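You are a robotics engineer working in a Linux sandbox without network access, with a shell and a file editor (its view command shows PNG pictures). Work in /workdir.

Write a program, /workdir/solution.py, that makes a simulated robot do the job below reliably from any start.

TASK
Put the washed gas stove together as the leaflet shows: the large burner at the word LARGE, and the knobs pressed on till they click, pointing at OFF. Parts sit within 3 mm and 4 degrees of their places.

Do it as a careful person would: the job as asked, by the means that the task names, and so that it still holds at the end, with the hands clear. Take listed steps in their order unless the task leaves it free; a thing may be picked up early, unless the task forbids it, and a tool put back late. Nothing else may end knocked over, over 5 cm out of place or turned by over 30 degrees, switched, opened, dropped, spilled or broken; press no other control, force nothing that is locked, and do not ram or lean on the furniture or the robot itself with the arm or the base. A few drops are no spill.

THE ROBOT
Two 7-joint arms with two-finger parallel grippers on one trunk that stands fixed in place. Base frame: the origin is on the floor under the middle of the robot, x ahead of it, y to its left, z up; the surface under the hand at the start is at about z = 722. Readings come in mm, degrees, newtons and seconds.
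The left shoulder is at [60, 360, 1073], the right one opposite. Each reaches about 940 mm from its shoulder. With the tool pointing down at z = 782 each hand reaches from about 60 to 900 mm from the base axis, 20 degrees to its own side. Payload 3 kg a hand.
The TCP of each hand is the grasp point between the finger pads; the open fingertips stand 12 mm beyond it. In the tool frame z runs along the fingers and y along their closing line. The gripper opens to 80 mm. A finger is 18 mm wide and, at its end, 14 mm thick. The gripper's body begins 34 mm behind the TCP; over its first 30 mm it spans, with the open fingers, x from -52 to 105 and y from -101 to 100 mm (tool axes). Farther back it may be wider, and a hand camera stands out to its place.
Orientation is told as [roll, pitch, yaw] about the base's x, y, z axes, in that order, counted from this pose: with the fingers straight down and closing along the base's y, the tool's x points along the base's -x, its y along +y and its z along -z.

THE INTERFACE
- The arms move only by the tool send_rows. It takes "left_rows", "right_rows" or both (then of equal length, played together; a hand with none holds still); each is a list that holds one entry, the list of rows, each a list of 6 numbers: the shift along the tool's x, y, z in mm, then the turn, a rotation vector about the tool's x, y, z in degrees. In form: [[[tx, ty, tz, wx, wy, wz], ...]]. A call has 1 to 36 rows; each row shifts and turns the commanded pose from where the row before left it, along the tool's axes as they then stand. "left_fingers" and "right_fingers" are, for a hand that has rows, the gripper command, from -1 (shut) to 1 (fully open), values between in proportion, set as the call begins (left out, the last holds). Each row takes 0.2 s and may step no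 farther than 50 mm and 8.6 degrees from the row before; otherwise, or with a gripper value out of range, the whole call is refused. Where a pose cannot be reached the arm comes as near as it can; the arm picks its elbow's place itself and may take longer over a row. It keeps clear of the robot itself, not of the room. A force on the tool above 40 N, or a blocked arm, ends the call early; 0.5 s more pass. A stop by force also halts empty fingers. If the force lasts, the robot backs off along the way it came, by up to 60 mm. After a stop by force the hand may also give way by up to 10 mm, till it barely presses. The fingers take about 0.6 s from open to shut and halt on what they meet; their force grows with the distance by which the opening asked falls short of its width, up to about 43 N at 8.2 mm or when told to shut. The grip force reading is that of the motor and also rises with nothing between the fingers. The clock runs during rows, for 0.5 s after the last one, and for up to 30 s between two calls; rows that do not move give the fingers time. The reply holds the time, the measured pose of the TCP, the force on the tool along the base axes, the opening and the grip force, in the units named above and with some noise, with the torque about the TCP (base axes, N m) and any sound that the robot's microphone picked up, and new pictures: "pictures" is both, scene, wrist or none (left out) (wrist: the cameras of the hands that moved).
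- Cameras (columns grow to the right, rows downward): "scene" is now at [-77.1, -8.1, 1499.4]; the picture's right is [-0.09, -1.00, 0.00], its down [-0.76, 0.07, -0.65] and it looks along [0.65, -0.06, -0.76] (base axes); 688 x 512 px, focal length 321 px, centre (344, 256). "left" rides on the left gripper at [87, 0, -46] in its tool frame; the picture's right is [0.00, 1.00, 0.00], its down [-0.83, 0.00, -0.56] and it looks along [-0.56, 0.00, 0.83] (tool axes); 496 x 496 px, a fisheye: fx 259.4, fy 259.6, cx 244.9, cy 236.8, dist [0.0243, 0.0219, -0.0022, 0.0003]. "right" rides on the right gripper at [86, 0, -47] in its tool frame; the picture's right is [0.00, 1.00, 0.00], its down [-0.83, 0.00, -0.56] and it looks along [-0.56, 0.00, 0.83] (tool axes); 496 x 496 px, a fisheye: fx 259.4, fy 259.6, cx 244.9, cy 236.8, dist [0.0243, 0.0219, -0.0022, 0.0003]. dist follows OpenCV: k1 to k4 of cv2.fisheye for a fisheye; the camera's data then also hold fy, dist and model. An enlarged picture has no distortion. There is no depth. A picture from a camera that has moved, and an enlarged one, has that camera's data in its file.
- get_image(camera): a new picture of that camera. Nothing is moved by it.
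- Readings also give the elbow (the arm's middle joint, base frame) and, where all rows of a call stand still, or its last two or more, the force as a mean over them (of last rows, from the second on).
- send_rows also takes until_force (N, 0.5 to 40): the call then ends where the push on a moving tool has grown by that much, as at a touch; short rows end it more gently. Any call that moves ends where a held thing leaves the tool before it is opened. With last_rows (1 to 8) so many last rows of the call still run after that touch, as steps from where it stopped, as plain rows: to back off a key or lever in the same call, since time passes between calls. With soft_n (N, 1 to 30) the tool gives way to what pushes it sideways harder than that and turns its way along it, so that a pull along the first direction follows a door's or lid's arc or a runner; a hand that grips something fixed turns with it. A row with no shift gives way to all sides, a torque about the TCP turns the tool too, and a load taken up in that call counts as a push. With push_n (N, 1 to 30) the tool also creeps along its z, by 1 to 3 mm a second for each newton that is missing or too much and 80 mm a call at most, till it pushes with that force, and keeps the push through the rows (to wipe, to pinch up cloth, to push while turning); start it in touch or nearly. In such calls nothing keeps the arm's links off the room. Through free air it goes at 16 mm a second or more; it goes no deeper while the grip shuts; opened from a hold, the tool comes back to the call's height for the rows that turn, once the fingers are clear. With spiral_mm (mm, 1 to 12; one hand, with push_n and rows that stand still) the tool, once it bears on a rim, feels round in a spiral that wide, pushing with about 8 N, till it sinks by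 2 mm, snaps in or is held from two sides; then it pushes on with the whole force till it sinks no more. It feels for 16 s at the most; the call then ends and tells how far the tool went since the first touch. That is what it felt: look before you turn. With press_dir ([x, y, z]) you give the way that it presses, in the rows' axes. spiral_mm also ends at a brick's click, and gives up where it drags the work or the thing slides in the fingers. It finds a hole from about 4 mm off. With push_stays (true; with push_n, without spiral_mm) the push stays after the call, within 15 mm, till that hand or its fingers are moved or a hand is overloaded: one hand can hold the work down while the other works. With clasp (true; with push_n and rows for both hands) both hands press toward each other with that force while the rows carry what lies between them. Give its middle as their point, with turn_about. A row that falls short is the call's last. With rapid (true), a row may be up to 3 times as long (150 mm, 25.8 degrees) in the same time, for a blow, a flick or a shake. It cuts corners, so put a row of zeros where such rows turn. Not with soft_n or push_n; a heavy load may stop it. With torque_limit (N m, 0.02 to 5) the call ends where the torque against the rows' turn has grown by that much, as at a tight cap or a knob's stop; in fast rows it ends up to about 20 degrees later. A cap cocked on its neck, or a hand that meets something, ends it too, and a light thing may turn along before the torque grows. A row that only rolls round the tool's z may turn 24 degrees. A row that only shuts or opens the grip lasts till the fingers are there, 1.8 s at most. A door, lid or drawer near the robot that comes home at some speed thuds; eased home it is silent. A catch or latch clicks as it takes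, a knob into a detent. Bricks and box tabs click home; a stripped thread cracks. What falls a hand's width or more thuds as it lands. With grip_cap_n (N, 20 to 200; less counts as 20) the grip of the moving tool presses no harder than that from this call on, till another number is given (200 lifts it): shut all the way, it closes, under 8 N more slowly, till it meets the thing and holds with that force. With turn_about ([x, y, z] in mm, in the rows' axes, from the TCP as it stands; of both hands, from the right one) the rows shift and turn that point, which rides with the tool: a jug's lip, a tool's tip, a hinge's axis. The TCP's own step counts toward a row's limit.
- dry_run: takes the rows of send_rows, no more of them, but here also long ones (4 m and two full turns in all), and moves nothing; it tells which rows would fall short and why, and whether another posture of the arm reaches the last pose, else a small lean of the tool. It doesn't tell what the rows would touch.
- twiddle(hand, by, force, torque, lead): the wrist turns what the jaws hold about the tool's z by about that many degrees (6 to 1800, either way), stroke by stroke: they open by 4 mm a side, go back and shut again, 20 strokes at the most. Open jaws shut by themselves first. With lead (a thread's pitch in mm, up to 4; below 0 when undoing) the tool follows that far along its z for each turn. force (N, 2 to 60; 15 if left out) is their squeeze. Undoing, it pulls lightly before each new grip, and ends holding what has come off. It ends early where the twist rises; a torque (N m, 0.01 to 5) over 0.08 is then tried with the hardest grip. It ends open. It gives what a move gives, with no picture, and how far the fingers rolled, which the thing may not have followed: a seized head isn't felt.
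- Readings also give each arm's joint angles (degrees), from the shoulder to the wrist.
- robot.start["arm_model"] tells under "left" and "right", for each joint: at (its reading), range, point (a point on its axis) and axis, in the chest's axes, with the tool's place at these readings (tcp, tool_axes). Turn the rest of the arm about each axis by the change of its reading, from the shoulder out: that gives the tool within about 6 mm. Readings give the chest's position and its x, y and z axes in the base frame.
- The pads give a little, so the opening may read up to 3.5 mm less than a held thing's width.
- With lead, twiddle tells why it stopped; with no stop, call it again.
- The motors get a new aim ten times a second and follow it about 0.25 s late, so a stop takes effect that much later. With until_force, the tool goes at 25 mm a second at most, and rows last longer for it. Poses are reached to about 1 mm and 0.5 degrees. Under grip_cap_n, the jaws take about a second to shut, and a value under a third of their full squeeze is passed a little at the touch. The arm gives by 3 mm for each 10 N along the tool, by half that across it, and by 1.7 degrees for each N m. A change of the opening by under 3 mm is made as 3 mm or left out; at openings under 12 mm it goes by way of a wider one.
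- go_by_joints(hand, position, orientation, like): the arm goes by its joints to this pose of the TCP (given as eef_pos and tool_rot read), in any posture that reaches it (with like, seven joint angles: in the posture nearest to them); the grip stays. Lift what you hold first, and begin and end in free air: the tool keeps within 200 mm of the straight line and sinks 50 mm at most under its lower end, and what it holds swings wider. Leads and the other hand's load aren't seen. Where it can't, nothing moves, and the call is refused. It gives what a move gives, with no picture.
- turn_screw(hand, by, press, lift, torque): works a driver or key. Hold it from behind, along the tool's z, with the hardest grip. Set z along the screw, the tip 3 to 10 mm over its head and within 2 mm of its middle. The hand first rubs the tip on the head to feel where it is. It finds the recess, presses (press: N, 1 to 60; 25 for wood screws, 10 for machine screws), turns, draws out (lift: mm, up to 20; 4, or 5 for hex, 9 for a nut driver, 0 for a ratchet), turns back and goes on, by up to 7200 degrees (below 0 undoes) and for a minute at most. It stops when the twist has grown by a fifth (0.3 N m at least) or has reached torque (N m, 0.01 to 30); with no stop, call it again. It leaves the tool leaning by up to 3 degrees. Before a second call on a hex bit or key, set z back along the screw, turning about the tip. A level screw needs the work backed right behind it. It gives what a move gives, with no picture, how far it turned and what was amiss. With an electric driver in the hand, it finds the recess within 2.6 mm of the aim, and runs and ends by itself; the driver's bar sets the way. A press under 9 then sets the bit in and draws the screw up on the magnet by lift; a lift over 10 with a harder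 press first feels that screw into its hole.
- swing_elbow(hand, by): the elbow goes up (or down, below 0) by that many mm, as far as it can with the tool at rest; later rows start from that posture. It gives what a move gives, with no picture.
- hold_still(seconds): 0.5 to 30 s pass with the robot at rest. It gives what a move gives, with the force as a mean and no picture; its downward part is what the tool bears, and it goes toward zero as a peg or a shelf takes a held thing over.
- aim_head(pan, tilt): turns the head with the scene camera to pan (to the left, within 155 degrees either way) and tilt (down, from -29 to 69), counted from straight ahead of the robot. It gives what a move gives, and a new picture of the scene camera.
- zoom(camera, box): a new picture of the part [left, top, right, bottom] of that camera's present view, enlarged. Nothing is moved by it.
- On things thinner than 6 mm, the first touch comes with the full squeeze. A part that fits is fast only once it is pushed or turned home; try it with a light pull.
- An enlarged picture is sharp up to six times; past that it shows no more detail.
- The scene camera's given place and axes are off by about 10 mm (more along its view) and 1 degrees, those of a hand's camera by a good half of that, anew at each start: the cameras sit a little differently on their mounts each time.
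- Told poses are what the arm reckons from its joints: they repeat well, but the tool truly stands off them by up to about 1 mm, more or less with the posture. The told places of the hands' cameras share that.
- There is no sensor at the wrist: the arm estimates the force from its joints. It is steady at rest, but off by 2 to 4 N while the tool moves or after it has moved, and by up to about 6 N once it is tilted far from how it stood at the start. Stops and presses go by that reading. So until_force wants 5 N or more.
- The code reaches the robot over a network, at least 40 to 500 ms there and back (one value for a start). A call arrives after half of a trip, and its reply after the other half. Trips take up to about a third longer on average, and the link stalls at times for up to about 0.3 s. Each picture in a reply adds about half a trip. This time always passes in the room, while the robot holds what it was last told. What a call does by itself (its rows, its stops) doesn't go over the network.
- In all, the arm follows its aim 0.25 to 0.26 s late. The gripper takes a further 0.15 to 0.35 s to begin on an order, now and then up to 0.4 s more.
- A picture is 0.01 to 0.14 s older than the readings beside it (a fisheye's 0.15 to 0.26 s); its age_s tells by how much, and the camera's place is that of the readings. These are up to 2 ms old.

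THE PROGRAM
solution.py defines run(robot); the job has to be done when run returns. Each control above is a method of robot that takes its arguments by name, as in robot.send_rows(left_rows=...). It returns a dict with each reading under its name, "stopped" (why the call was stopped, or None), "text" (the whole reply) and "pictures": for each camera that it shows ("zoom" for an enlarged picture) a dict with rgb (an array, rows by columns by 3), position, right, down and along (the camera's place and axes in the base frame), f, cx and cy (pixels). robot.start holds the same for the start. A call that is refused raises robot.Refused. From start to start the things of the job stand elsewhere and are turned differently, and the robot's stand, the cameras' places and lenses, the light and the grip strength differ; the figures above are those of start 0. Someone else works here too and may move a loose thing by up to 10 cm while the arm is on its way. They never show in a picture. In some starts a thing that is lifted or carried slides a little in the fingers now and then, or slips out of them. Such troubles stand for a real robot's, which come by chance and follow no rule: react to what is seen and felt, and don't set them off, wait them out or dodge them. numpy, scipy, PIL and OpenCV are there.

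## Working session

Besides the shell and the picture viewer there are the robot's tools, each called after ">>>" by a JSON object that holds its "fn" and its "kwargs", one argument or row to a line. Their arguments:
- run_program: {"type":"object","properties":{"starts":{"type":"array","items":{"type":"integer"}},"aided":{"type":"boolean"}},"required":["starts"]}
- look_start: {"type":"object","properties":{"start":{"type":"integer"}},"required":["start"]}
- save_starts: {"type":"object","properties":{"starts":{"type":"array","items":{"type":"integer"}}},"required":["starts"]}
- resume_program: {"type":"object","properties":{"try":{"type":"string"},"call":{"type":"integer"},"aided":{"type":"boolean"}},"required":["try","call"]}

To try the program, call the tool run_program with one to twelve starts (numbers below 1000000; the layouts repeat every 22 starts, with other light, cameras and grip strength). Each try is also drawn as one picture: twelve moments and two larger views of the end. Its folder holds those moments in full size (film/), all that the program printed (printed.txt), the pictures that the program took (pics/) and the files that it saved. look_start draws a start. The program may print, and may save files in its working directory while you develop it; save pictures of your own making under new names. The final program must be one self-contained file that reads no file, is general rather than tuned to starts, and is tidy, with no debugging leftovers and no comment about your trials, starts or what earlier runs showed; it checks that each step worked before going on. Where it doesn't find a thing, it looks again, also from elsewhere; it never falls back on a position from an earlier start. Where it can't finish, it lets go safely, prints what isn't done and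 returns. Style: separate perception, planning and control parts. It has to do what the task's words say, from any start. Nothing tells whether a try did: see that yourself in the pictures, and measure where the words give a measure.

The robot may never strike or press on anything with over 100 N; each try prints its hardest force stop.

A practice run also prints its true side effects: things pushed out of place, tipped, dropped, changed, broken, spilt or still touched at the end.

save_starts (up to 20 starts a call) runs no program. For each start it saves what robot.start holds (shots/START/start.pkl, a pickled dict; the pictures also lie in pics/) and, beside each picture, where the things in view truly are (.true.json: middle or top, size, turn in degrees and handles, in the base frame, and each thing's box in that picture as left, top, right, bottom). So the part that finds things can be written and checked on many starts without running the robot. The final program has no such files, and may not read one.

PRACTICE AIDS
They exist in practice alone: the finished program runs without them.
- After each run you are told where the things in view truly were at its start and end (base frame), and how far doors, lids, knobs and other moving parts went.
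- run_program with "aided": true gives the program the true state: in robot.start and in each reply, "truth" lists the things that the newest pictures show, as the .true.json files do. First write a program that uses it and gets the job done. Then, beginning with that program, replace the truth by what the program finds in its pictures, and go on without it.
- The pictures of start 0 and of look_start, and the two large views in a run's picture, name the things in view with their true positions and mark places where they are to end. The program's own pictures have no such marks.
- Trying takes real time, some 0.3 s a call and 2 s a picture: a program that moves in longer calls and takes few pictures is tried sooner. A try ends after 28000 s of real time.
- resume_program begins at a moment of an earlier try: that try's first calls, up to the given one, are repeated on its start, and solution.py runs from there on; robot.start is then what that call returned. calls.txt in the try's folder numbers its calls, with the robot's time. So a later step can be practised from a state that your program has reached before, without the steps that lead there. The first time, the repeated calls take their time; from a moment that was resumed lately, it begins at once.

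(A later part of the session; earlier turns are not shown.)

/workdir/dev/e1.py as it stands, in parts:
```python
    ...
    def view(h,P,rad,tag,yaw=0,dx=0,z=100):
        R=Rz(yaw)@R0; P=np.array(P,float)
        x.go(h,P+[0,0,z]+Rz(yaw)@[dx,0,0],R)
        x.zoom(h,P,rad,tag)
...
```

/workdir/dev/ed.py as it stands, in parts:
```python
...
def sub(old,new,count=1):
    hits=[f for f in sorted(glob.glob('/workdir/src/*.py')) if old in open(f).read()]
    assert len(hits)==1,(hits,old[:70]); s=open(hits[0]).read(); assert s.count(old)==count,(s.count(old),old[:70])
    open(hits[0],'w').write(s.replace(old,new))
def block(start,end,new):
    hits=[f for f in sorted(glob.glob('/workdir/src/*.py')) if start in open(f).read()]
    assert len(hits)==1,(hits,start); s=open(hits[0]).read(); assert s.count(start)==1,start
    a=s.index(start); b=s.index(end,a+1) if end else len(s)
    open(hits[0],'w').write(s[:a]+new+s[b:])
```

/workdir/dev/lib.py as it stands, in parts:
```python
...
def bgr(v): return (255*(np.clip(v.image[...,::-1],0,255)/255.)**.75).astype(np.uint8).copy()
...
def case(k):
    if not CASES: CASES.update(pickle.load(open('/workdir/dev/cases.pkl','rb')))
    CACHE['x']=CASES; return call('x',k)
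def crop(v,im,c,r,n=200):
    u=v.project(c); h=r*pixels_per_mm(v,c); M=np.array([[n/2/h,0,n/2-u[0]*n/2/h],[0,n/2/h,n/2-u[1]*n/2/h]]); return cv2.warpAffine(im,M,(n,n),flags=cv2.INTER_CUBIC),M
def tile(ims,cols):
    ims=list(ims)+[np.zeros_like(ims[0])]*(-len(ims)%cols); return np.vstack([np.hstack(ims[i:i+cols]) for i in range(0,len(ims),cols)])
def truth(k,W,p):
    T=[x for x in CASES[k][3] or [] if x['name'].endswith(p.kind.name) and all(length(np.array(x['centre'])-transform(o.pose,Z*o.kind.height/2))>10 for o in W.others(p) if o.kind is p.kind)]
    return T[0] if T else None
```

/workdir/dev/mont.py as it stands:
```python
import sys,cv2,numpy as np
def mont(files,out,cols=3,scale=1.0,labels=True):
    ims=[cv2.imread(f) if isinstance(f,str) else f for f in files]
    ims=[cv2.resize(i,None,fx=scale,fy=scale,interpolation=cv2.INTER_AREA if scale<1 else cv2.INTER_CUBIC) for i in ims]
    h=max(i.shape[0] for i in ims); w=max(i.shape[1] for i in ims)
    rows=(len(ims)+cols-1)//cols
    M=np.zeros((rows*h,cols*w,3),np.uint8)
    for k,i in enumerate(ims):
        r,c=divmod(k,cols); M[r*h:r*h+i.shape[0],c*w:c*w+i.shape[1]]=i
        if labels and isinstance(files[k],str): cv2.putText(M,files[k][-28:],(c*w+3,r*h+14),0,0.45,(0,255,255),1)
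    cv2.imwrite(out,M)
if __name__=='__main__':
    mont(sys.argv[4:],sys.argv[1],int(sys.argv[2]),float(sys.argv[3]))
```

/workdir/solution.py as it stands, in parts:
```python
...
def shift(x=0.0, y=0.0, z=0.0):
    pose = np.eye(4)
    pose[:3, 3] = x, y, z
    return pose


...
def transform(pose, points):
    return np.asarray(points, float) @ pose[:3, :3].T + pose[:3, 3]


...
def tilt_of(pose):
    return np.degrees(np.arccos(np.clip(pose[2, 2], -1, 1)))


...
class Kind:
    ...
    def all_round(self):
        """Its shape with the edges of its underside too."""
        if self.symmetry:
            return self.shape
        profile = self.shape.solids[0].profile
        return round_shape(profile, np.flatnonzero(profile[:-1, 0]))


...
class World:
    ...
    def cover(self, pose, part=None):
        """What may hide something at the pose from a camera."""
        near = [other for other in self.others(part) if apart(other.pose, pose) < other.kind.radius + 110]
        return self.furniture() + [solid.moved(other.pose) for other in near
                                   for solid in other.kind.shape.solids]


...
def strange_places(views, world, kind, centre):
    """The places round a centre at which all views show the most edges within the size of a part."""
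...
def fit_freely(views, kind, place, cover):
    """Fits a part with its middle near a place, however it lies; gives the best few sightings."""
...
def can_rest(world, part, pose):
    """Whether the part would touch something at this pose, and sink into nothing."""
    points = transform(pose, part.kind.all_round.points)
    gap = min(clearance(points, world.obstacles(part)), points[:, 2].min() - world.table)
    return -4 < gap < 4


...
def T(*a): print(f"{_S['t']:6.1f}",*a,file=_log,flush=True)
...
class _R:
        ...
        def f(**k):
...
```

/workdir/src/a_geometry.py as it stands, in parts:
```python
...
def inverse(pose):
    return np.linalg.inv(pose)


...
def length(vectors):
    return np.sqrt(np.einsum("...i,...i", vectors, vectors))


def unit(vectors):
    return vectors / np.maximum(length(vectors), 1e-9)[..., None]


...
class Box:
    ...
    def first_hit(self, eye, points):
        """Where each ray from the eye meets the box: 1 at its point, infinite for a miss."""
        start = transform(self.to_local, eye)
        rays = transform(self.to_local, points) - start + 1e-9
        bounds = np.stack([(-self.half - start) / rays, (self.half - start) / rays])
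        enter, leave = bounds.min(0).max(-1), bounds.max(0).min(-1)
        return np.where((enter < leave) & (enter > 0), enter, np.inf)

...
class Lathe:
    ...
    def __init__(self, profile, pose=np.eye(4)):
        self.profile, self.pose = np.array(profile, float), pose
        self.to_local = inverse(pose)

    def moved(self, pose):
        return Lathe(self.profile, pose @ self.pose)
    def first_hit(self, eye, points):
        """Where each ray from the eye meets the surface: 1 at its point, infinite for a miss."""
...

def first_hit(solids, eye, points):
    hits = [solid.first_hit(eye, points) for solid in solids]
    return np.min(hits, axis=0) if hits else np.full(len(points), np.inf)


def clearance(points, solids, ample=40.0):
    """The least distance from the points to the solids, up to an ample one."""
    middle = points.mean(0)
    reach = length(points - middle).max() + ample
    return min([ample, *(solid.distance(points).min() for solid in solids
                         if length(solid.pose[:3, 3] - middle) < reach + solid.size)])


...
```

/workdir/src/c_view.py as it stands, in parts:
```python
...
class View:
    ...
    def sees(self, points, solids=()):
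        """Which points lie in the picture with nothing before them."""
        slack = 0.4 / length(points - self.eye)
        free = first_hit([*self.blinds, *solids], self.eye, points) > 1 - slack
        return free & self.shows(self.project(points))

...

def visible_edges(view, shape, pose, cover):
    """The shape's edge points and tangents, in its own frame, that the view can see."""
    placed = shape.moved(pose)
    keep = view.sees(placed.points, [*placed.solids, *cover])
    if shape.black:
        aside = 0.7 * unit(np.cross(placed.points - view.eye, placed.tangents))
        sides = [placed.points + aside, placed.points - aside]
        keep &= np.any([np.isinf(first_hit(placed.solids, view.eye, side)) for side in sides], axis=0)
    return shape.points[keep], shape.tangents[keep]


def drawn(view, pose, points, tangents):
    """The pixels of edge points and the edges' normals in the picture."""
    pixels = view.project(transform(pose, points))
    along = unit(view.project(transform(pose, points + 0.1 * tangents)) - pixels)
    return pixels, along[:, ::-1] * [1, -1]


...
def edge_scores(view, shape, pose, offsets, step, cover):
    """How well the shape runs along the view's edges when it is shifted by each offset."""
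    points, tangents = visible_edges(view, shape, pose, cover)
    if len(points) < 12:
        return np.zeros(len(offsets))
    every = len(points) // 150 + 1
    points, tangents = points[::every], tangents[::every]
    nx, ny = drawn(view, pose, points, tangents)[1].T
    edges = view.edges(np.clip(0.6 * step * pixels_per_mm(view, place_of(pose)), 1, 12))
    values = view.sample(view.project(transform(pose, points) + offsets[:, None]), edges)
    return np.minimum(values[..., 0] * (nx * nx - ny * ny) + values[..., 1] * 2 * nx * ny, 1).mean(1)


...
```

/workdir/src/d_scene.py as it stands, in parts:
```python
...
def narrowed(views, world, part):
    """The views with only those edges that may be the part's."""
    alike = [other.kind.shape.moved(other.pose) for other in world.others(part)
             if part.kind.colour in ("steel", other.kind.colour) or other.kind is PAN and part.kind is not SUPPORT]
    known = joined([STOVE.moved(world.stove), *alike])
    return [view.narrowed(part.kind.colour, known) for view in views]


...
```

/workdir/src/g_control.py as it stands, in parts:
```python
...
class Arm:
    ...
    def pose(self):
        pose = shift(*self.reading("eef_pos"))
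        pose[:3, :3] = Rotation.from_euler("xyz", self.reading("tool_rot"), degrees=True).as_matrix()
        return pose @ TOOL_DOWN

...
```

```bash
cd /workdir/dev && cat ed.py lib.py an.py dr.py v.py v2.py cases.py t2.py t3.py t4.py plansim.py addworlds.py drops.py trace.py top.py
```

```text
import glob
def sub(old,new,count=1):
    hits=[f for f in sorted(glob.glob('/workdir/src/*.py')) if old in open(f).read()]
    assert len(hits)==1,(hits,old[:70]); s=open(hits[0]).read(); assert s.count(old)==count,(s.count(old),old[:70])
    open(hits[0],'w').write(s.replace(old,new))
def block(start,end,new):
    hits=[f for f in sorted(glob.glob('/workdir/src/*.py')) if start in open(f).read()]
    assert len(hits)==1,(hits,start); s=open(hits[0]).read(); assert s.count(start)==1,start
    a=s.index(start); b=s.index(end,a+1) if end else len(s)
    open(hits[0],'w').write(s[:a]+new+s[b:])
import glob,pickle,sys,time
exec(''.join(open(f).read() for f in sorted(glob.glob('/workdir/src/*.py'))))
from mont import mont
np.set_printoptions(suppress=True,precision=2,linewidth=170,legacy='1.25')
def dec(o):
    if isinstance(o,dict):
        if '__c' in o:
            x=object.__new__(globals()[o['__c']]); x.__dict__.update({k:(v.astype(np.float32) if k=='image' else dec(v)) for k,v in o.items() if k!='__c'})
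            if o['__c']=='View': x.light=np.percentile(x.image[::4,::4],75); x.edge_fields={}; x.ignored=False
            return x
        return {k:dec(v) for k,v in o.items()}
    if isinstance(o,list): return [dec(v) for v in o]
    return o
def load(f): return dec(pickle.load(open(f,'rb')))
def bgr(v): return (255*(np.clip(v.image[...,::-1],0,255)/255.)**.75).astype(np.uint8).copy()
def overlay(v,shape,pose,cover=(),im=None,col=(0,255,0)):
    im=bgr(v) if im is None else im
    p,t=visible_edges(v,shape,pose,cover)
    for u in v.project(transform(pose,p)): cv2.circle(im,(int(round(u[0]*16)),int(round(u[1]*16))),8,col,-1,cv2.LINE_AA,4)
    return im
KN={k.name:k for k in KINDS}
def mkworld(o):
    W=World(o['stove'],dec(o['leaflet']),[Part(KN[n],p,l) for n,p,l in o['parts']],extent=o['extent']); W.steps=leaflet_steps(0); W.seats=sum(W.steps,[])
    for s,i in zip(W.seats,o['seats']): s.part=None if i is None else W.parts[i]
    return W
CACHE={}
def call(run,i):
    if run not in CACHE: CACHE.clear(); CACHE[run]=pickle.load(open(glob.glob(f'/workdir/runs/{run}/calls.pkl')[0],'rb'))
    name,t,a,truth=CACHE[run][i]; W=next((mkworld(x) for x in a if isinstance(x,dict) and '__w' in x),None)
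    def d(x):
        if isinstance(x,list): return [d(y) for y in x]
        if not isinstance(x,dict): return x
        if '__w' in x: return W
        if '__k' in x: return KN[x['__k']]
        if '__p' in x: return W.parts[x['__p']]
        if '__s' in x: return W.seats[x['__s']]
        x=dict(x); x['image']=cv2.GaussianBlur(cv2.imdecode(x['png'],1).astype(np.float32),(0,0),0.8); return dec(x)
    return d(a)
CASES={}
def case(k):
    if not CASES: CASES.update(pickle.load(open('/workdir/dev/cases.pkl','rb')))
    CACHE['x']=CASES; return call('x',k)
def crop(v,im,c,r,n=200):
    u=v.project(c); h=r*pixels_per_mm(v,c); M=np.array([[n/2/h,0,n/2-u[0]*n/2/h],[0,n/2/h,n/2-u[1]*n/2/h]]); return cv2.warpAffine(im,M,(n,n),flags=cv2.INTER_CUBIC),M
def tile(ims,cols):
    ims=list(ims)+[np.zeros_like(ims[0])]*(-len(ims)%cols); return np.vstack([np.hstack(ims[i:i+cols]) for i in range(0,len(ims),cols)])
def truth(k,W,p):
    T=[x for x in CASES[k][3] or [] if x['name'].endswith(p.kind.name) and all(length(np.array(x['centre'])-transform(o.pose,Z*o.kind.height/2))>10 for o in W.others(p) if o.kind is p.kind)]
    return T[0] if T else None
import sys,glob,re
for f in sorted(glob.glob(f'/workdir/runs/{sys.argv[1]}*/trace.txt')):
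    L=open(f).read().split('\n'); print('==',f.split('/')[3],L[-2][:7]); plan=None; n=0; last=''; lostp='[]'
    for l in L:
        nums=[float(x) for x in re.findall(r'-?\d+\.\d*',l[7:])]; show=False
        if 'PLAN' in l: plan=l; continue
        if 'SETBACK' in l or 'UNWIND' in l or 'search' in l or ('>>' in l and 'snap' not in l and not ('knob' in (plan or '') and 'as much' in l)): show=True
        if 'take_stock' in l:
            lost=re.search(r'lost (\[.*?\])',l)[1]; show=lost!=lostp or 'moved []' not in l; lostp=lost
        if 'fit_' in l and (nums[0]+nums[1]<1.1 or max(map(abs,nums[2:]))>2.2): show=True
        if show and l[7:]!=last and n<int((sys.argv+[40])[2]):
            if plan and plan[0]!='.': print(re.sub(r'\s+',' ',plan)[:110]); plan='.'+plan
            print('  ',re.sub(r'\s+',' ',l).replace('the force on the tool changed by as much as was asked; the commanded pose now lies on the row\'s line, as far along as the tool got','force').replace('; the commanded pose is now the measured one','').replace('burner ','').replace('flame ','')[:190]); n+=1; last=l[7:]
import sys,glob,re
for f in sorted(glob.glob(f'/workdir/runs/{sys.argv[1]}*/trace.txt')):
    print('==',f.split('/')[3]); n=0
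    for l in open(f):
        l=re.sub(r'\s+',' ',l).replace('burner ','').replace('flame ',''); l=re.sub(r'(\d\d)\.\d?(?=[ \]])',r'\1',l)
        if 'DROP' in l: n=0; d=' '.join(l.split()[-2:])
        elif 'search' in l:
            n+=1
            if n<=2: print(l, d if n==1 else 'again')
from lib import *
ims=[]
for a in sys.argv[1:]:
    run,i=a.split(':'); r,s=run.split('_'); run=f'{r}_start{s}'; A=call(run,int(i)); n=CACHE[run][int(i)][0]; v=A[0]
    if n=='take_stock':
        S=take_stock(*A); im=bgr(v[0])
        for p in S: overlay(v[0],p.kind.shape,p.pose,im=im)
    else:
        s=globals()[n](*A); print(a,n,s.agreement,s.clarity)
        im=overlay(v,*( (A[1].shape,s.pose) if n=='fit_held' else (A[2].kind.shape,s.pose) if n=='fit_resting' else (A[2].guide,s.pose@inverse(A[2].local)@A[2].guide_local)))
    ims.append(im)
cv2.imwrite('v.png',np.hstack(ims))
from lib import *
ims=[]
for k in sys.argv[1:]:
    V,W,p,c=case(k); v=V[1]; im,_=crop(v,bgr(v),c,250,330); cv2.putText(im,k+' '+p.kind.name[-8:],(3,14),0,0.5,(0,255,0)); ims.append(im)
cv2.imwrite('v.png',tile(ims,4))
from lib import *
out=[]
import os
old=pickle.load(open('cases.pkl','rb')) if os.path.exists('cases.pkl') else {}
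for f in sorted(glob.glob(f'/workdir/runs/{sys.argv[1]}*/calls.pkl')):
    run=f.split('/')[3]
    for i,c in enumerate(pickle.load(open(f,'rb'))):
        if c[0]=='search': old[f"{run.replace('start','')[1:]}:{i}"]=c
pickle.dump(old,open('cases.pkl','wb')); print(len(old))
import os; os.environ['OMP_NUM_THREADS']=os.environ['OPENBLAS_NUM_THREADS']='1'
from lib import *
cv2.setNumThreads(1)
def one(k):
    V,W,p,c=case(k); t=time.time(); s=search(V,W,p,c); dt=time.time()-t; mid=transform(s.pose,Z*p.kind.height/2)
    T=[x for x in CASES[k][3] or [] if x['name'].endswith(p.kind.name) and all(length(np.array(x['centre'])-transform(o.pose,Z*o.kind.height/2))>8 for o in W.others(p) if o.kind is p.kind)]
    tr=f"err {length(mid-T[0]['centre']):.0f} ttilt {T[0].get('tilt',0)} d {length((c-T[0]['centre'])[:2]):.0f}" if T else '?'
    ok=T and length(mid-T[0]['centre'])<3.5 and abs(T[0].get('tilt',0)-tilt_of(s.pose))<6
    cc=np.array(T[0]['centre']) if T else mid; ims=[]
    for v in V[::len(V)-1]:
        im,M=crop(v,bgr(v),cc,p.kind.radius*1.3+20,165)
        for u in v.project(transform(s.pose,visible_edges(v,p.kind.all_round,s.pose,[])[0])): cv2.circle(im,tuple((M@[*u,1]).round().astype(int)),0,(0,255,0),-1)
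        ims.append(im)
    im=np.hstack(ims); cv2.putText(im,k,(3,14),0,0.45,(0,255,255))
    return k,ok,s.merit,f"{k} {p.kind.name.split()[-1]} {s.agreement:.2f}+{s.clarity:.2f} tilt {tilt_of(s.pose):.0f} {tr} {dt:.0f}s",im
case('20_5:3'); keys=[k for k in CASES if any(k==a or k.startswith(a) and ':' not in a for a in sys.argv[1:])]
with multiprocessing.Pool(2) as P: R=P.map(one,keys,1)
print('ok',sum(bool(r[1]) for r in R),'of',len(R),np.sort([r[2] for r in R if r[1]])[:10])
bad=[r for r in R if not r[1] or r[2]<0.95]
for r in bad: print(r[3])
if bad: cv2.imwrite('v.png',tile([r[4] for r in bad],4))
from lib import *
import cProfile,pstats
for k in sys.argv[1:]:
    A=case(k); pr=cProfile.Profile(); pr.enable(); s=search(*A); pr.disable(); print(k,s.merit,place_of(s.pose),tilt_of(s.pose))
    st=pstats.Stats(pr).stats
    print([(f[2],v[0],round(v[3],1)) for f,v in sorted(st.items(),key=lambda e:-e[1][3])[:14]])
from lib import *
case('20_5:3'); out=[]
for k in CASES:
    V,W,p,c=case(k); T=truth(k,W,p); P=np.array(list(itertools.islice(strange_places(narrowed(V,W,p),W,p.kind,c),8))).reshape(-1,3)
    if T and len(P):
        d=length(P-T['centre']); out.append(f"{k[3:]} {p.kind.name.split()[-1][:4]} t{T.get('tilt',0)} d{length((c-T['centre'])[:2]):.0f} #{d.argmin()} {(P[d.argmin()]-T['centre']).round().astype(int).tolist()}".replace(', ',','))
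    else: out.append(f"{k[3:]} {p.kind.name.split()[-1]} ? {P[:1].round().astype(int).tolist()}")
for i in range(0,len(out),3): print(' | '.join(out[i:i+3]))
from lib import *
import json
def outline(W):
    pts=np.vstack([transform(p.pose,p.kind.skin) for p in W.others()]+[transform(W.stove,STOVE_CORNERS)])
    return cv2.convexHull(pts[:,:2].astype(np.float32))
def sim(W,steps,tag):
    out=[]; t=time.time(); W.extent=outline(W)
    for step in steps:
        for it in range(9):
            seats=[s for s in step if s.part is None]
            if not seats: break
            plan=next(next_moves(W,seats),None)
            if plan is None: out.append('FAIL'); break
            out.append(f"{plan.hand[0].upper()}{tilt_of(plan.hold@TOOL_DOWN):.0f}"+(plan.seat.name[0] if plan.seat else f'{plan.manner}{apart(plan.goal,plan.part.pose):.0f}')+(f'({plan.cost:.0f})' if plan.cost>90 else ''))
            plan.part.pose=plan.goal
            if plan.seat: plan.seat.part=plan.part
        out.append('|')
    print(tag,' '.join(out),f'{time.time()-t:.0f}s',flush=True)
if __name__=='__main__':
  for k,o in pickle.load(open('worlds.pkl','rb')).items():
    if len(sys.argv)<2 or str(k) in sys.argv: W=mkworld(o); sim(W,W.steps,k)
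from top import *
Ws=pickle.load(open('worlds.pkl','rb'))
for f in sorted(glob.glob('/workdir/runs/*/calls.pkl')):
    run=f.split('/')[3]; k=int(run.split('start')[1])%22
    if k in Ws: continue
    C=pickle.load(open(f,'rb')); idx=[i for i,c in enumerate(C) if c[0]=='take_stock']
    if len(idx)>1: Ws[k]=enc(call(run,idx[1])[1])
pickle.dump(dict(sorted(Ws.items())),open('worlds.pkl','wb')); print(sorted(Ws))

_rng=None; _dropped=set(); _carry=Fitter.carry
def _dcarry(s):
    global _rng
    if _rng is None: _rng=np.random.default_rng(int(s.world.stove[2,3]*1000)%100000)
    if s.plan.seat is None or s.part in _dropped or _rng.random()>0.6:
        _dropped.add(s.part); return _carry(s)
    _dropped.add(s.part); arm=s.arm; send=arm.send
    def bad(rows,opening=None,**k):
        del arm.send; n=int(_rng.integers(3,min(len(rows)-2,22)))
        if send(rows[:n]): send(rows[n:n+4],s.plan.opening)
        T('DROP',s.kind.name,n,len(rows)); arm.reply=dict(arm.reply,stopped='dev drop'); return False
    arm.send=bad; _carry(s)
Fitter.carry=_dcarry
ATTEMPTS_PER_STEP=9


import pickle, sys
np.set_printoptions(suppress=True,precision=1,linewidth=200,legacy='1.25')
_log=open('trace.txt','w'); _S={'t':0,'n':0,'pics':[],'truth':None}
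def T(*a): print(f"{_S['t']:6.1f}",*a,file=_log,flush=True)
def _d(p): return f"{place_of(p)}{turn_vector(p)}"
class _R:
    def __init__(s,r): s.r=r; s.start=r.start; s.Refused=r.Refused
    def __getattr__(s,n):
        def f(**k):
            o=getattr(s.r,n)(**k); _S['t']=o.get('t',_S['t']); _S['truth']=o.get('truth',_S['truth'])
            if n=='swing_elbow': T('swing',_S['job'].arms[k['hand']].winding,o[k['hand']+'_joint angles'][2])
            if n=='go_by_joints': T('UNWIND',k['hand'],_S['job'].arms[k['hand']].winding,o[k['hand']+'_joint angles'][2],o['stopped'])
            if n in('send_rows','hold_still') or (n=='dry_run' and 'fall short' in o['text']):
                for l in o['text'].split('\n'):
                    if l and not l.startswith(('t:','stops so far','left_','right_','chest','head','left joints','right joints')): T('   >>',l[:260])
                if o.get('stopped') or 'push_n' in k or _S.get('push'):
                    h='left' if 'left_rows' in k else 'right'; T('   at',o[h+'_eef_pos'],o[h+'_tool_rot'],'F',o[h+'_wrist_force'],'o',o[h+'_opening'],np.round(o[h+'_joint angles']))
                _S['push']='push_n' in k
            return o
        return f
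def _enc(o):
    if isinstance(o,dict): return {k:_enc(v) for k,v in o.items()}
    if isinstance(o,(list,tuple)): return [_enc(v) for v in o]
    if isinstance(o,Kind): return {'__k':o.name}
    if isinstance(o,World): return dict(__w=1,stove=o.stove,leaflet=_enc(o.leaflet),extent=o.extent,parts=[(p.kind.name,p.pose,p.lost) for p in o.parts],seats=[o.parts.index(s.part) if s.part else None for s in o.seats])
    if isinstance(o,View): return {'__c':'View',**_enc({k:v for k,v in o.__dict__.items() if k not in('image','edge_fields','ignored')})}
    if isinstance(o,Box): return {'__c':'Box',**o.__dict__}
    if isinstance(o,Part): return {'__p':_S['job'].world.parts.index(o)}
    if isinstance(o,Seat): return {'__s':_S['job'].world.seats.index(o)}
    return o
_vi=View.__init__
def _vinit(s,p,*a,**k): _vi(s,p,*a,**k); s.png=cv2.imencode('.png',np.asarray(p['rgb'],np.uint8))[1]
View.__init__=_vinit
def _wrap(name,show):
    f=globals()[name]
    def g(*a):
        _S['pics'].append((name,_S['t'],_enc(a),_S['truth'])); i=len(_S['pics'])-1
        pre=[p.pose for p in _S['job'].world.parts]; r=f(*a); T(f'#{i}',name,show(r,pre,*a)); return r
    globals()[name]=g
_m=lambda r:f'{r.agreement:.2f}+{r.clarity:.2f}'
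_wrap('fit_held',lambda r,pre,v,k,tool,hold:f'{_m(r)} {_d(inverse(tool)@r.pose@hold)}')
_wrap('fit_guide',lambda r,pre,v,w,s,p,h:f'{_m(r)} {place_of(r.pose)-place_of(w.stove@s.local)}')
_wrap('fit_resting',lambda r,pre,v,w,p,*a:f'{p.kind.name} {_m(r)} {_d(inverse(p.pose)@r.pose)}')
_wrap('take_stock',lambda r,pre,v,w,*a:f"{len(r)} seen; lost {[p.kind.name for p in w.parts if p.lost]} moved {[(p.kind.name,round(apart(p.pose,q))) for p,q in zip(w.parts,pre) if q is not None and apart(p.pose,q)>5]}")
_wrap('search',lambda r,pre,v,w,p,c:f'{p.kind.name} {_m(r)} at {place_of(r.pose)} from {c} tilt {tilt_of(r.pose):.0f}')
_ch=Job.choose
def _choose(s,*a):
    p=_ch(s,*a); T('PLAN',p.hand,p.part.kind.name,place_of(p.part.pose),f'pitch {tilt_of(p.hold@TOOL_DOWN):.0f} cost {p.cost:.0f}',p.seat.name if p.seat else (p.manner,place_of(p.goal))); return p
Job.choose=_choose
_ji=Job.__init__
def _jinit(s,r): _S['job']=s; _ji(s,r)
Job.__init__=_jinit
_si=Setback.__init__
def _sinit(s,*a): _si(s,*a); T('SETBACK',*a)
Setback.__init__=_sinit
_run=run
def run(robot):
    try: _run(_R(robot))
    finally:
        w=_S['job'].world; T('stove',place_of(w.stove),round(yaw_of(w.stove),2))
        pickle.dump(_S['pics'],open('calls.pkl','wb'))
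from lib import *
def world_of(f):
    d=load(f); W=World(d['stove']); W.leaflet=find_leaflet([d['views'][0],d['views'][3]],d['stove'])
    W.steps=leaflet_steps(0); W.seats=sum(W.steps,[]); W.parts=[Part(s.kind) for s in W.seats]; take_stock(d['views'],W)
    pts=np.vstack([transform(p.pose,p.kind.skin) for p in W.others()]+[transform(W.stove,STOVE_CORNERS)]); W.extent=cv2.convexHull(pts[:,:2].astype(np.float32))
    return W
def enc(W): return dict(stove=W.stove,leaflet={'__c':'Box',**W.leaflet.__dict__},extent=W.extent,parts=[(p.kind.name,p.pose,p.lost) for p in W.parts],seats=[None]*18)
def draw(W,s=0.6):
    im=np.full((int(900*s),int(1500*s),3),255,np.uint8); P=lambda p:(int((750-p[1])*s),int((1200-p[0])*s))
    cv2.polylines(im,[np.array([P(p) for p in transform(W.stove,STOVE_CORNERS)])],True,(0,0,200))
    for b in BURNERS: cv2.circle(im,P(place_of(W.stove@b)),int(76*s),(150,150,255))
    for e in W.leaflet.edges(): cv2.line(im,P(e[0]),P(e[1]),(0,150,0))
    for p in W.others():
        c=place_of(p.pose); cv2.circle(im,P(c),int(p.kind.radius*s),(0,0,0)); cv2.putText(im,p.kind.name.split()[-1][:4]+'%d'%min(length((c-q)[:2]) for q in SHOULDERS.values()),P(c+(0,30,0)),0,0.35,(200,0,0))
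    for q in SHOULDERS.values(): cv2.circle(im,P(q),int(880*s),(200,200,0))
    return im
if __name__=='__main__':
    Ws={int(f.split('start')[1].split('/')[0]):world_of(f) for f in sorted(glob.glob('/workdir/runs/01[23]*/survey.pkl'))}
    pickle.dump({k:enc(W) for k,W in Ws.items()},open('worlds.pkl','wb'))
    cv2.imwrite('top.png',np.vstack([draw(Ws[14]),draw(Ws[15])]))
    for k in (14,15):
        W=Ws[k]; print(W.table,[(p.kind.name,transform(inverse(W.stove),place_of(p.pose))[:2].round()) for p in W.others() if p.kind in BASES+RINGS])
```

View /workdir/start0/pics/000_scene.png

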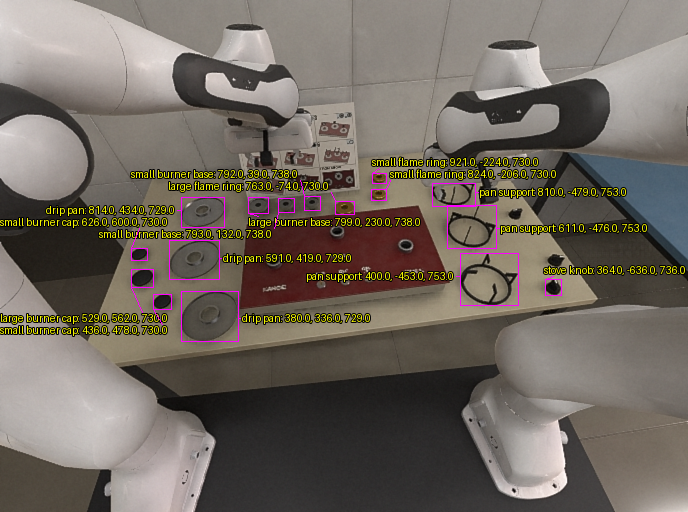

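```bash
cd /workdir && cat src/*.py > solution.py && cd dev && cat > t3.py <<'E'
import os; os.environ['OMP_NUM_THREADS']=os.environ['OPENBLAS_NUM_THREADS']='1'
from lib import *
import cProfile,pstats
for k in sys.argv[1:]:
    V,W,p,c=case(k); V=narrowed(V,W,p); T=truth(k,W,p); place=next(strange_places(V,W,p.kind,c))
    pr=cProfile.Profile(); pr.enable(); S=list(fit_freely(V,p.kind,place,W.cover(shift(*place),p))); pr.disable()
    print(k,p.kind.name,len(p.kind.all_round.points),T and (T['centre'],T.get('tilt')),place)
    for s in S: print(' ',round(s.agreement,2),round(s.clarity,2),transform(s.pose,Z*p.kind.height/2),round(tilt_of(s.pose)),can_rest(W,p,s.pose))
    st=pstats.Stats(pr).stats
    print([(f[2],v[0],round(v[3],1)) for f,v in sorted(st.items(),key=lambda e:-e[1][3])[:18]])
E
python t3.py 20_3:83 20_10:100; python t4.py
```

```text
20_3:83 pan support 470 None [588.73 -78.2  817.98]
  0.46 0.41 [595.02 -62.09 760.17] 70 False
  0.56 0.43 [597.02 -74.63 773.1 ] 57 False
  0.37 0.26 [596.44 -70.95 785.23] 143 False
  0.43 0.24 [596.87 -84.49 786.43] 148 False
[('fit_freely', 5, 17.1), ('sweep', 13, 16.9), ('edge_scores', 1926, 16.9), ('visible_edges', 1950, 11.1), ('first_hit', 5850, 9.8), ('sees', 1950, 6.8), ("<method 'reduce' of 'numpy.ufunc' objects>", 333238, 5.0), ('first_hit', 66300, 5.0), ('first_hit', 13650, 4.7), ('project', 12068, 4.0), ("<method 'min' of 'numpy.ndarray' objects>", 146250, 1.9), ("<method 'sum' of 'numpy.ndarray' objects>", 41264, 1.9), ('_amin', 146250, 1.8), ('_sum', 41264, 1.8), ('transform', 180273, 1.5), ("<method 'max' of 'numpy.ndarray' objects>", 133242, 1.4), ('_amax', 133242, 1.3), ('unit', 17982, 1.1)]
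20_10:100 knob 284 None [ 502.18 -186.94  735.46]
  0.45 0.31 [ 519.13 -176.17  733.56] 44 False
  0.43 0.31 [ 519.13 -176.27  733.54] 45 False
  0.45 0.18 [ 520.5  -169.19  726.79] 133 False
  0.45 0.18 [ 520.21 -169.57  727.15] 133 False
[('fit_freely', 5, 19.4), ('sweep', 13, 19.2), ('edge_scores', 2880, 19.2), ('visible_edges', 2904, 12.3), ('first_hit', 8712, 10.9), ('sees', 2904, 10.0), ('first_hit', 26136, 5.7), ('project', 17792, 5.0), ('first_hit', 84216, 4.9), ("<method 'reduce' of 'numpy.ufunc' objects>", 460990, 4.9), ("<method 'sum' of 'numpy.ndarray' objects>", 78514, 2.0), ('_sum', 78514, 2.0), ('transform', 250533, 1.8), ("<method 'min' of 'numpy.ndarray' objects>", 194568, 1.8), ('_amin', 194568, 1.7), ('unit', 26532, 1.4), ('length', 56040, 1.3), ("<method 'max' of 'numpy.ndarray' objects>", 169392, 1.2)]
10:8 pan t7 d48 #0 [-4,3,1] | 10:15 pan t9 d97 #0 [6,-1,-1] | 10:22 base t0 d72 #0 [0,0,-2]
10:30 base t0 d125 #0 [4,1,1] | 10:38 base t0 d34 #0 [-1,0,23] | 10:56 ring t0 d108 #0 [-5,-1,9]
10:64 cap t2 d114 #0 [2,-3,9] | 10:77 support ? [[460, -75, 810]] | 10:82 support ? [[460, -75, 810]]
10:90 support ? [[460, -84, 810]] | 10:93 support ? [[207, 72, 735]] | 10:100 knob ? [[502, -187, 735]]
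10:103 knob ? [[392, -336, 735]] | 10:111 knob ? [[251, 65, 735]] | 19:8 pan t9 d129 #0 [3,4,0]
19:15 pan t2 d129 #1 [2,-2,-1] | 19:22 base t58 d19 #0 [-3,3,-6] | 19:25 base t59 d127 #2 [5,-3,-6]
19:27 base t59 d13 #0 [5,0,-6] | 19:30 base t0 d18 #0 [-2,-1,23] | 19:42 ring t0 d64 #0 [-4,1,6]
19:60 cap t2 d116 #0 [-1,-3,9] | 19:68 supp t0 d112 #0 [-6,6,-16] | 19:86 knob ? [[245, -680, 742]]
3:3 pan t6 d9 #0 [-2,3,3] | 3:6 pan t0 d115 #0 [-11,-7,11] | 3:23 base t54 d31 #6 [2,0,-6]
3:45 ring t38 d16 #0 [3,0,-12] | 3:48 ring t0 d79 #0 [0,0,10] | 3:60 cap t2 d108 #1 [0,-4,9]
3:64 cap t0 d102 #0 [0,0,7] | 3:67 cap ? [[453, 296, 743]] | 3:80 support ? [[800, -530, 743]]
3:83 support ? [[589, -78, 818]] | 3:87 support ? [[505, -233, 818]] | 3:95 support ? [[505, -233, 818]]
3:100 support ? [[505, -233, 818]] | 3:101 support ? [[503, -236, 818]] | 3:114 knob ? [[362, -480, 743]]
3:122 knob ? [[362, -483, 743]] | 3:125 knob ? [[362, -483, 743]] | 3:128 knob ? [[362, -483, 743]]
3:131 knob ? [[362, -483, 743]] | 3:134 knob ? [[362, -483, 743]] | 3:137 knob ? [[362, -483, 743]]
5:3 pan t9 d134 #1 [1,-8,-1] | 5:11 pan t38 d138 #2 [71,-20,-36] | 5:14 pan t38 d138 #2 [71,-20,-36]
5:31 ring t0 d43 #0 [-1,2,7] | 5:44 cap t0 d71 #0 [1,0,7] | 5:52 cap t0 d1 #0 [2,-1,7]
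5:55 cap t0 d1 #0 [2,-1,7] | 5:64 supp t0 d2 #0 [-2,1,-16]
```

```bash
cd /workdir/dev && cp -r ../src src_020 && cat > p8.py <<'E'
from ed import *
sub('''        self.profile, self.pose = np.array(profile, float), pose
        self.to_local = inverse(pose)
''','''        self.profile, self.pose = np.array(profile, float), pose
        self.to_local = inverse(pose)
        self.size = length(self.profile).max()
''')
sub('''def clearance(points, solids, ample=40.0):''','''def in_the_way(solids, eye, middle, size):
    """The solids that may hide a thing of that size from the eye."""
    sight = unit(middle - eye)
    return [solid for solid in solids if length(np.cross(solid.pose[:3, 3] - eye, sight)) < solid.size + size]


def clearance(points, solids, ample=40.0):''')
block('def visible_edges(','def drawn(','''def visible_edges(view, shape, pose, cover, every=1):
    """The shape's edge points and tangents, in its own frame, that the view can see."""
    points, tangents = shape.points[::every], shape.tangents[::every]
    eye = transform(inverse(pose), view.eye)
    if shape.black:
        aside = 0.7 * unit(np.cross(points - eye, tangents))
        keep = np.isinf(first_hit(shape.solids, eye, np.vstack([points + aside, points - aside]))).reshape(2, -1).any(0)
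    else:
        keep = first_hit(shape.solids, eye, points) > 1 - 0.4 / length(points - eye)
    keep[keep] = view.sees(transform(pose, points[keep]), cover)
    return points[keep], tangents[keep]


''')
E
python p8.py; python - <<'E'
import os; os.chdir('/workdir/dev')
import sys; sys.path.insert(0,'.')
from lib import *
ims=[]
for k in ['20_10:100','20_10:103','20_19:86','20_3:114']:
    V,W,p,c=case(k); place=next(strange_places(narrowed(V,W,p),W,p.kind,c))
    for v in V: ims.append(crop(v,bgr(v),place,45,180)[0])
for k in ['20_10:77','20_3:83','20_3:87','20_3:67']:
    V,W,p,c=case(k); place=next(strange_places(narrowed(V,W,p),W,p.kind,c))
    for v in V: ims.append(crop(v,bgr(v),place,120,180)[0])
cv2.imwrite('v.png',tile(ims,6))
E
```

```text
(no output)
```

View /workdir/dev/v.png

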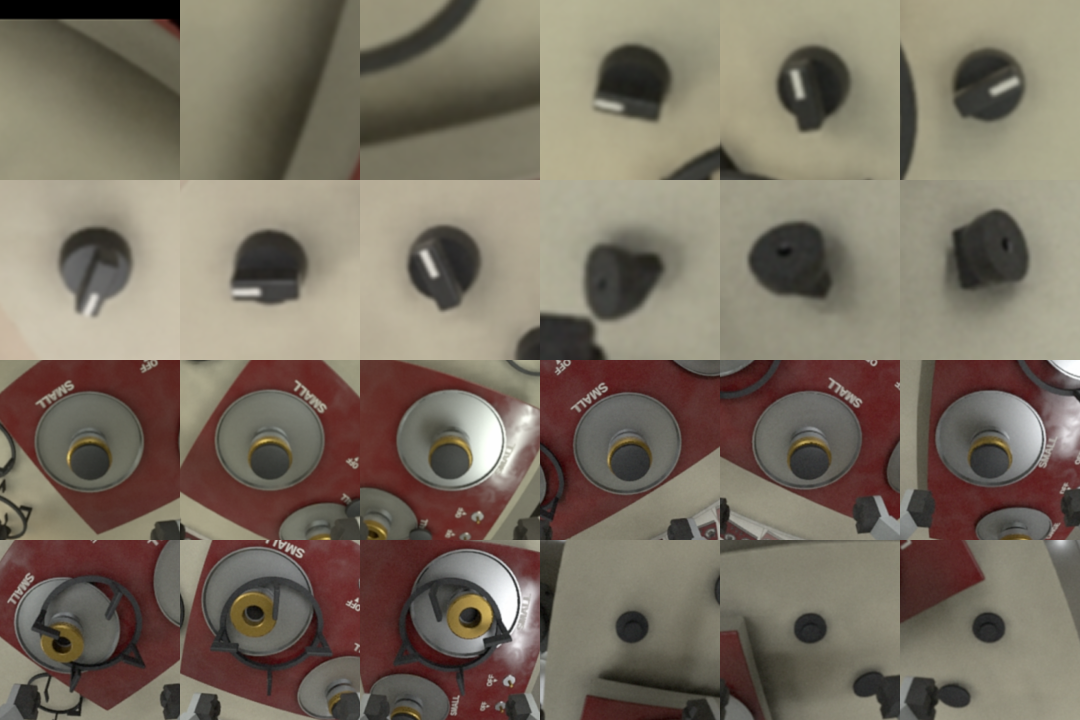

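```bash
cd /workdir/dev && cat > p9.py <<'E'
from ed import *
block('def in_the_way(','def clearance(','')
block('def first_hit(solids','def clearance(','''def first_hit(solids, eye, points):
    hits = [np.full(len(points), np.inf)]
    if solids and len(points):
        sights = unit(points - eye).reshape(-1, 3)
        towards = np.array([solid.pose[:3, 3] for solid in solids]) - eye
        misses = length(towards) ** 2 - np.maximum((towards @ sights.T).max(1), 0) ** 2
        hits = [solid.first_hit(eye, points) for solid, miss in zip(solids, misses) if miss < solid.size ** 2]
    return np.min([np.full(points.shape[:-1], np.inf), *hits], axis=0)


''')
sub('''    hits = [np.full(len(points), np.inf)]
''','''    hits = []
''')
sub('''    points, tangents = visible_edges(view, shape, pose, cover)
    if len(points) < 12:
        return np.zeros(len(offsets))
    every = len(points) // 150 + 1
''','''    points, tangents = visible_edges(view, shape, pose, cover)
    if len(points) < 12:
        return np.zeros(len(offsets))
    every = len(points) // 150 + 1
''')
sub('''def visible_edges(view, shape, pose, cover, every=1):''','''def visible_edges(view, shape, pose, cover):''')
sub('''    points, tangents = shape.points[::every], shape.tangents[::every]
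    eye = transform(inverse(pose), view.eye)
''','''    points, tangents, eye = shape.points, shape.tangents, transform(inverse(pose), view.eye)
''')
E
python p9.py; python t3.py 20_3:87 20_3:114 20_10:103 20_3:67
```

```text
20_3:87 pan support 470 None [ 505.4  -232.51  817.98]
  0.46 0.34 [ 499.81 -234.17  784.09] 41 False
  0.41 0.26 [ 495.11 -245.19  777.21] 73 False
  0.4 0.2 [ 509.5  -230.46  779.32] 146 False
  0.38 0.54 [ 476.29 -266.15  774.04] 177 False
[('fit_freely', 5, 12.8), ('sweep', 13, 12.6), ('edge_scores', 1926, 12.5), ('visible_edges', 1950, 6.4), ('first_hit', 3900, 5.6), ('project', 11835, 4.2), ("<method 'reduce' of 'numpy.ufunc' objects>", 126715, 2.9), ('first_hit', 8253, 2.7), ('sees', 1950, 2.5), ('first_hit', 19589, 2.4), ('unit', 21558, 1.2), ('length', 43314, 1.2), ('transform', 77631, 1.1), ("<method 'sum' of 'numpy.ndarray' objects>", 25072, 1.1), ('_sum', 25072, 1.1), ("<method 'min' of 'numpy.ndarray' objects>", 47431, 1.0), ('_amin', 47431, 1.0), ('einsum', 43314, 0.8)]
20_3:114 knob 284 None [ 361.93 -479.92  742.98]
  0.58 0.57 [ 356.82 -490.75  744.37] 25 False
  0.59 0.57 [ 356.82 -490.8   744.33] 25 False
  0.96 0.72 [ 363.16 -491.3   740.25] 124 True
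  0.96 0.72 [ 363.16 -491.29  740.26] 124 True
[('fit_freely', 5, 11.4), ('sweep', 13, 11.3), ('edge_scores', 2880, 11.2), ('project', 17792, 5.9), ('visible_edges', 2904, 2.9), ('first_hit', 5808, 1.9), ('unit', 32340, 1.8), ('length', 64740, 1.6), ('einsum', 64740, 1.2), ('transform', 51601, 1.2), ('<built-in method numpy._core._multiarray_umath.c_einsum>', 64740, 1.2), ('first_hit', 2904, 1.0), ("<method 'reduce' of 'numpy.ufunc' objects>", 60225, 0.8), ('sees', 2904, 0.7), ('sample', 3060, 0.6), ('<remap>', 3060, 0.5), ('first_hit', 6530, 0.5), ('pixels_per_mm', 2884, 0.5)]
20_10:103 knob 284 None [ 392.3  -336.39  735.46]
  0.95 0.83 [ 392.85 -337.46  734.24] 1 True
  0.95 0.83 [ 392.85 -337.47  734.24] 1 True
  0.76 0.61 [ 393.64 -340.49  715.65] 160 False
  0.76 0.61 [ 393.66 -340.48  715.64] 160 False
[('fit_freely', 5, 12.2), ('sweep', 13, 12.0), ('edge_scores', 2880, 12.0), ('project', 17792, 6.2), ('visible_edges', 2904, 3.1), ('first_hit', 5808, 2.1), ('unit', 32328, 1.8), ('length', 64710, 1.7), ('transform', 50145, 1.2), ('einsum', 64710, 1.2), ('<built-in method numpy._core._multiarray_umath.c_einsum>', 64710, 1.2), ('first_hit', 2904, 1.0), ("<method 'reduce' of 'numpy.ufunc' objects>", 57308, 0.9), ('sees', 2904, 0.8), ('sample', 3060, 0.6), ('<remap>', 3060, 0.6), ('pixels_per_mm', 2884, 0.5), ('polyval', 17792, 0.5)]
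20_3:67 small burner cap 280 None [453.12 295.51 742.98]
  1.0 0.88 [456.9  295.9  728.63] 3 False
  0.99 0.88 [456.92 295.9  728.57] 3 False
  0.99 0.78 [457.23 295.8  735.18] 177 True
  0.99 0.78 [457.25 295.8  735.19] 177 True
[('fit_freely', 5, 2.4), ('sweep', 13, 2.4), ('edge_scores', 642, 2.3), ('project', 4364, 1.1), ('visible_edges', 666, 0.6), ('first_hit', 1332, 0.4), ('unit', 7710, 0.3), ('length', 15465, 0.3), ('first_hit', 666, 0.3), ("<method 'reduce' of 'numpy.ufunc' objects>", 10894, 0.2), ('einsum', 15465, 0.2), ('<built-in method numpy._core._multiarray_umath.c_einsum>', 15465, 0.2), ('transform', 10899, 0.2), ("<method 'sum' of 'numpy.ndarray' objects>", 2076, 0.2), ('_sum', 2076, 0.2), ('sees', 666, 0.2), ('edges', 642, 0.2), ('edge_field', 6, 0.1)]
```

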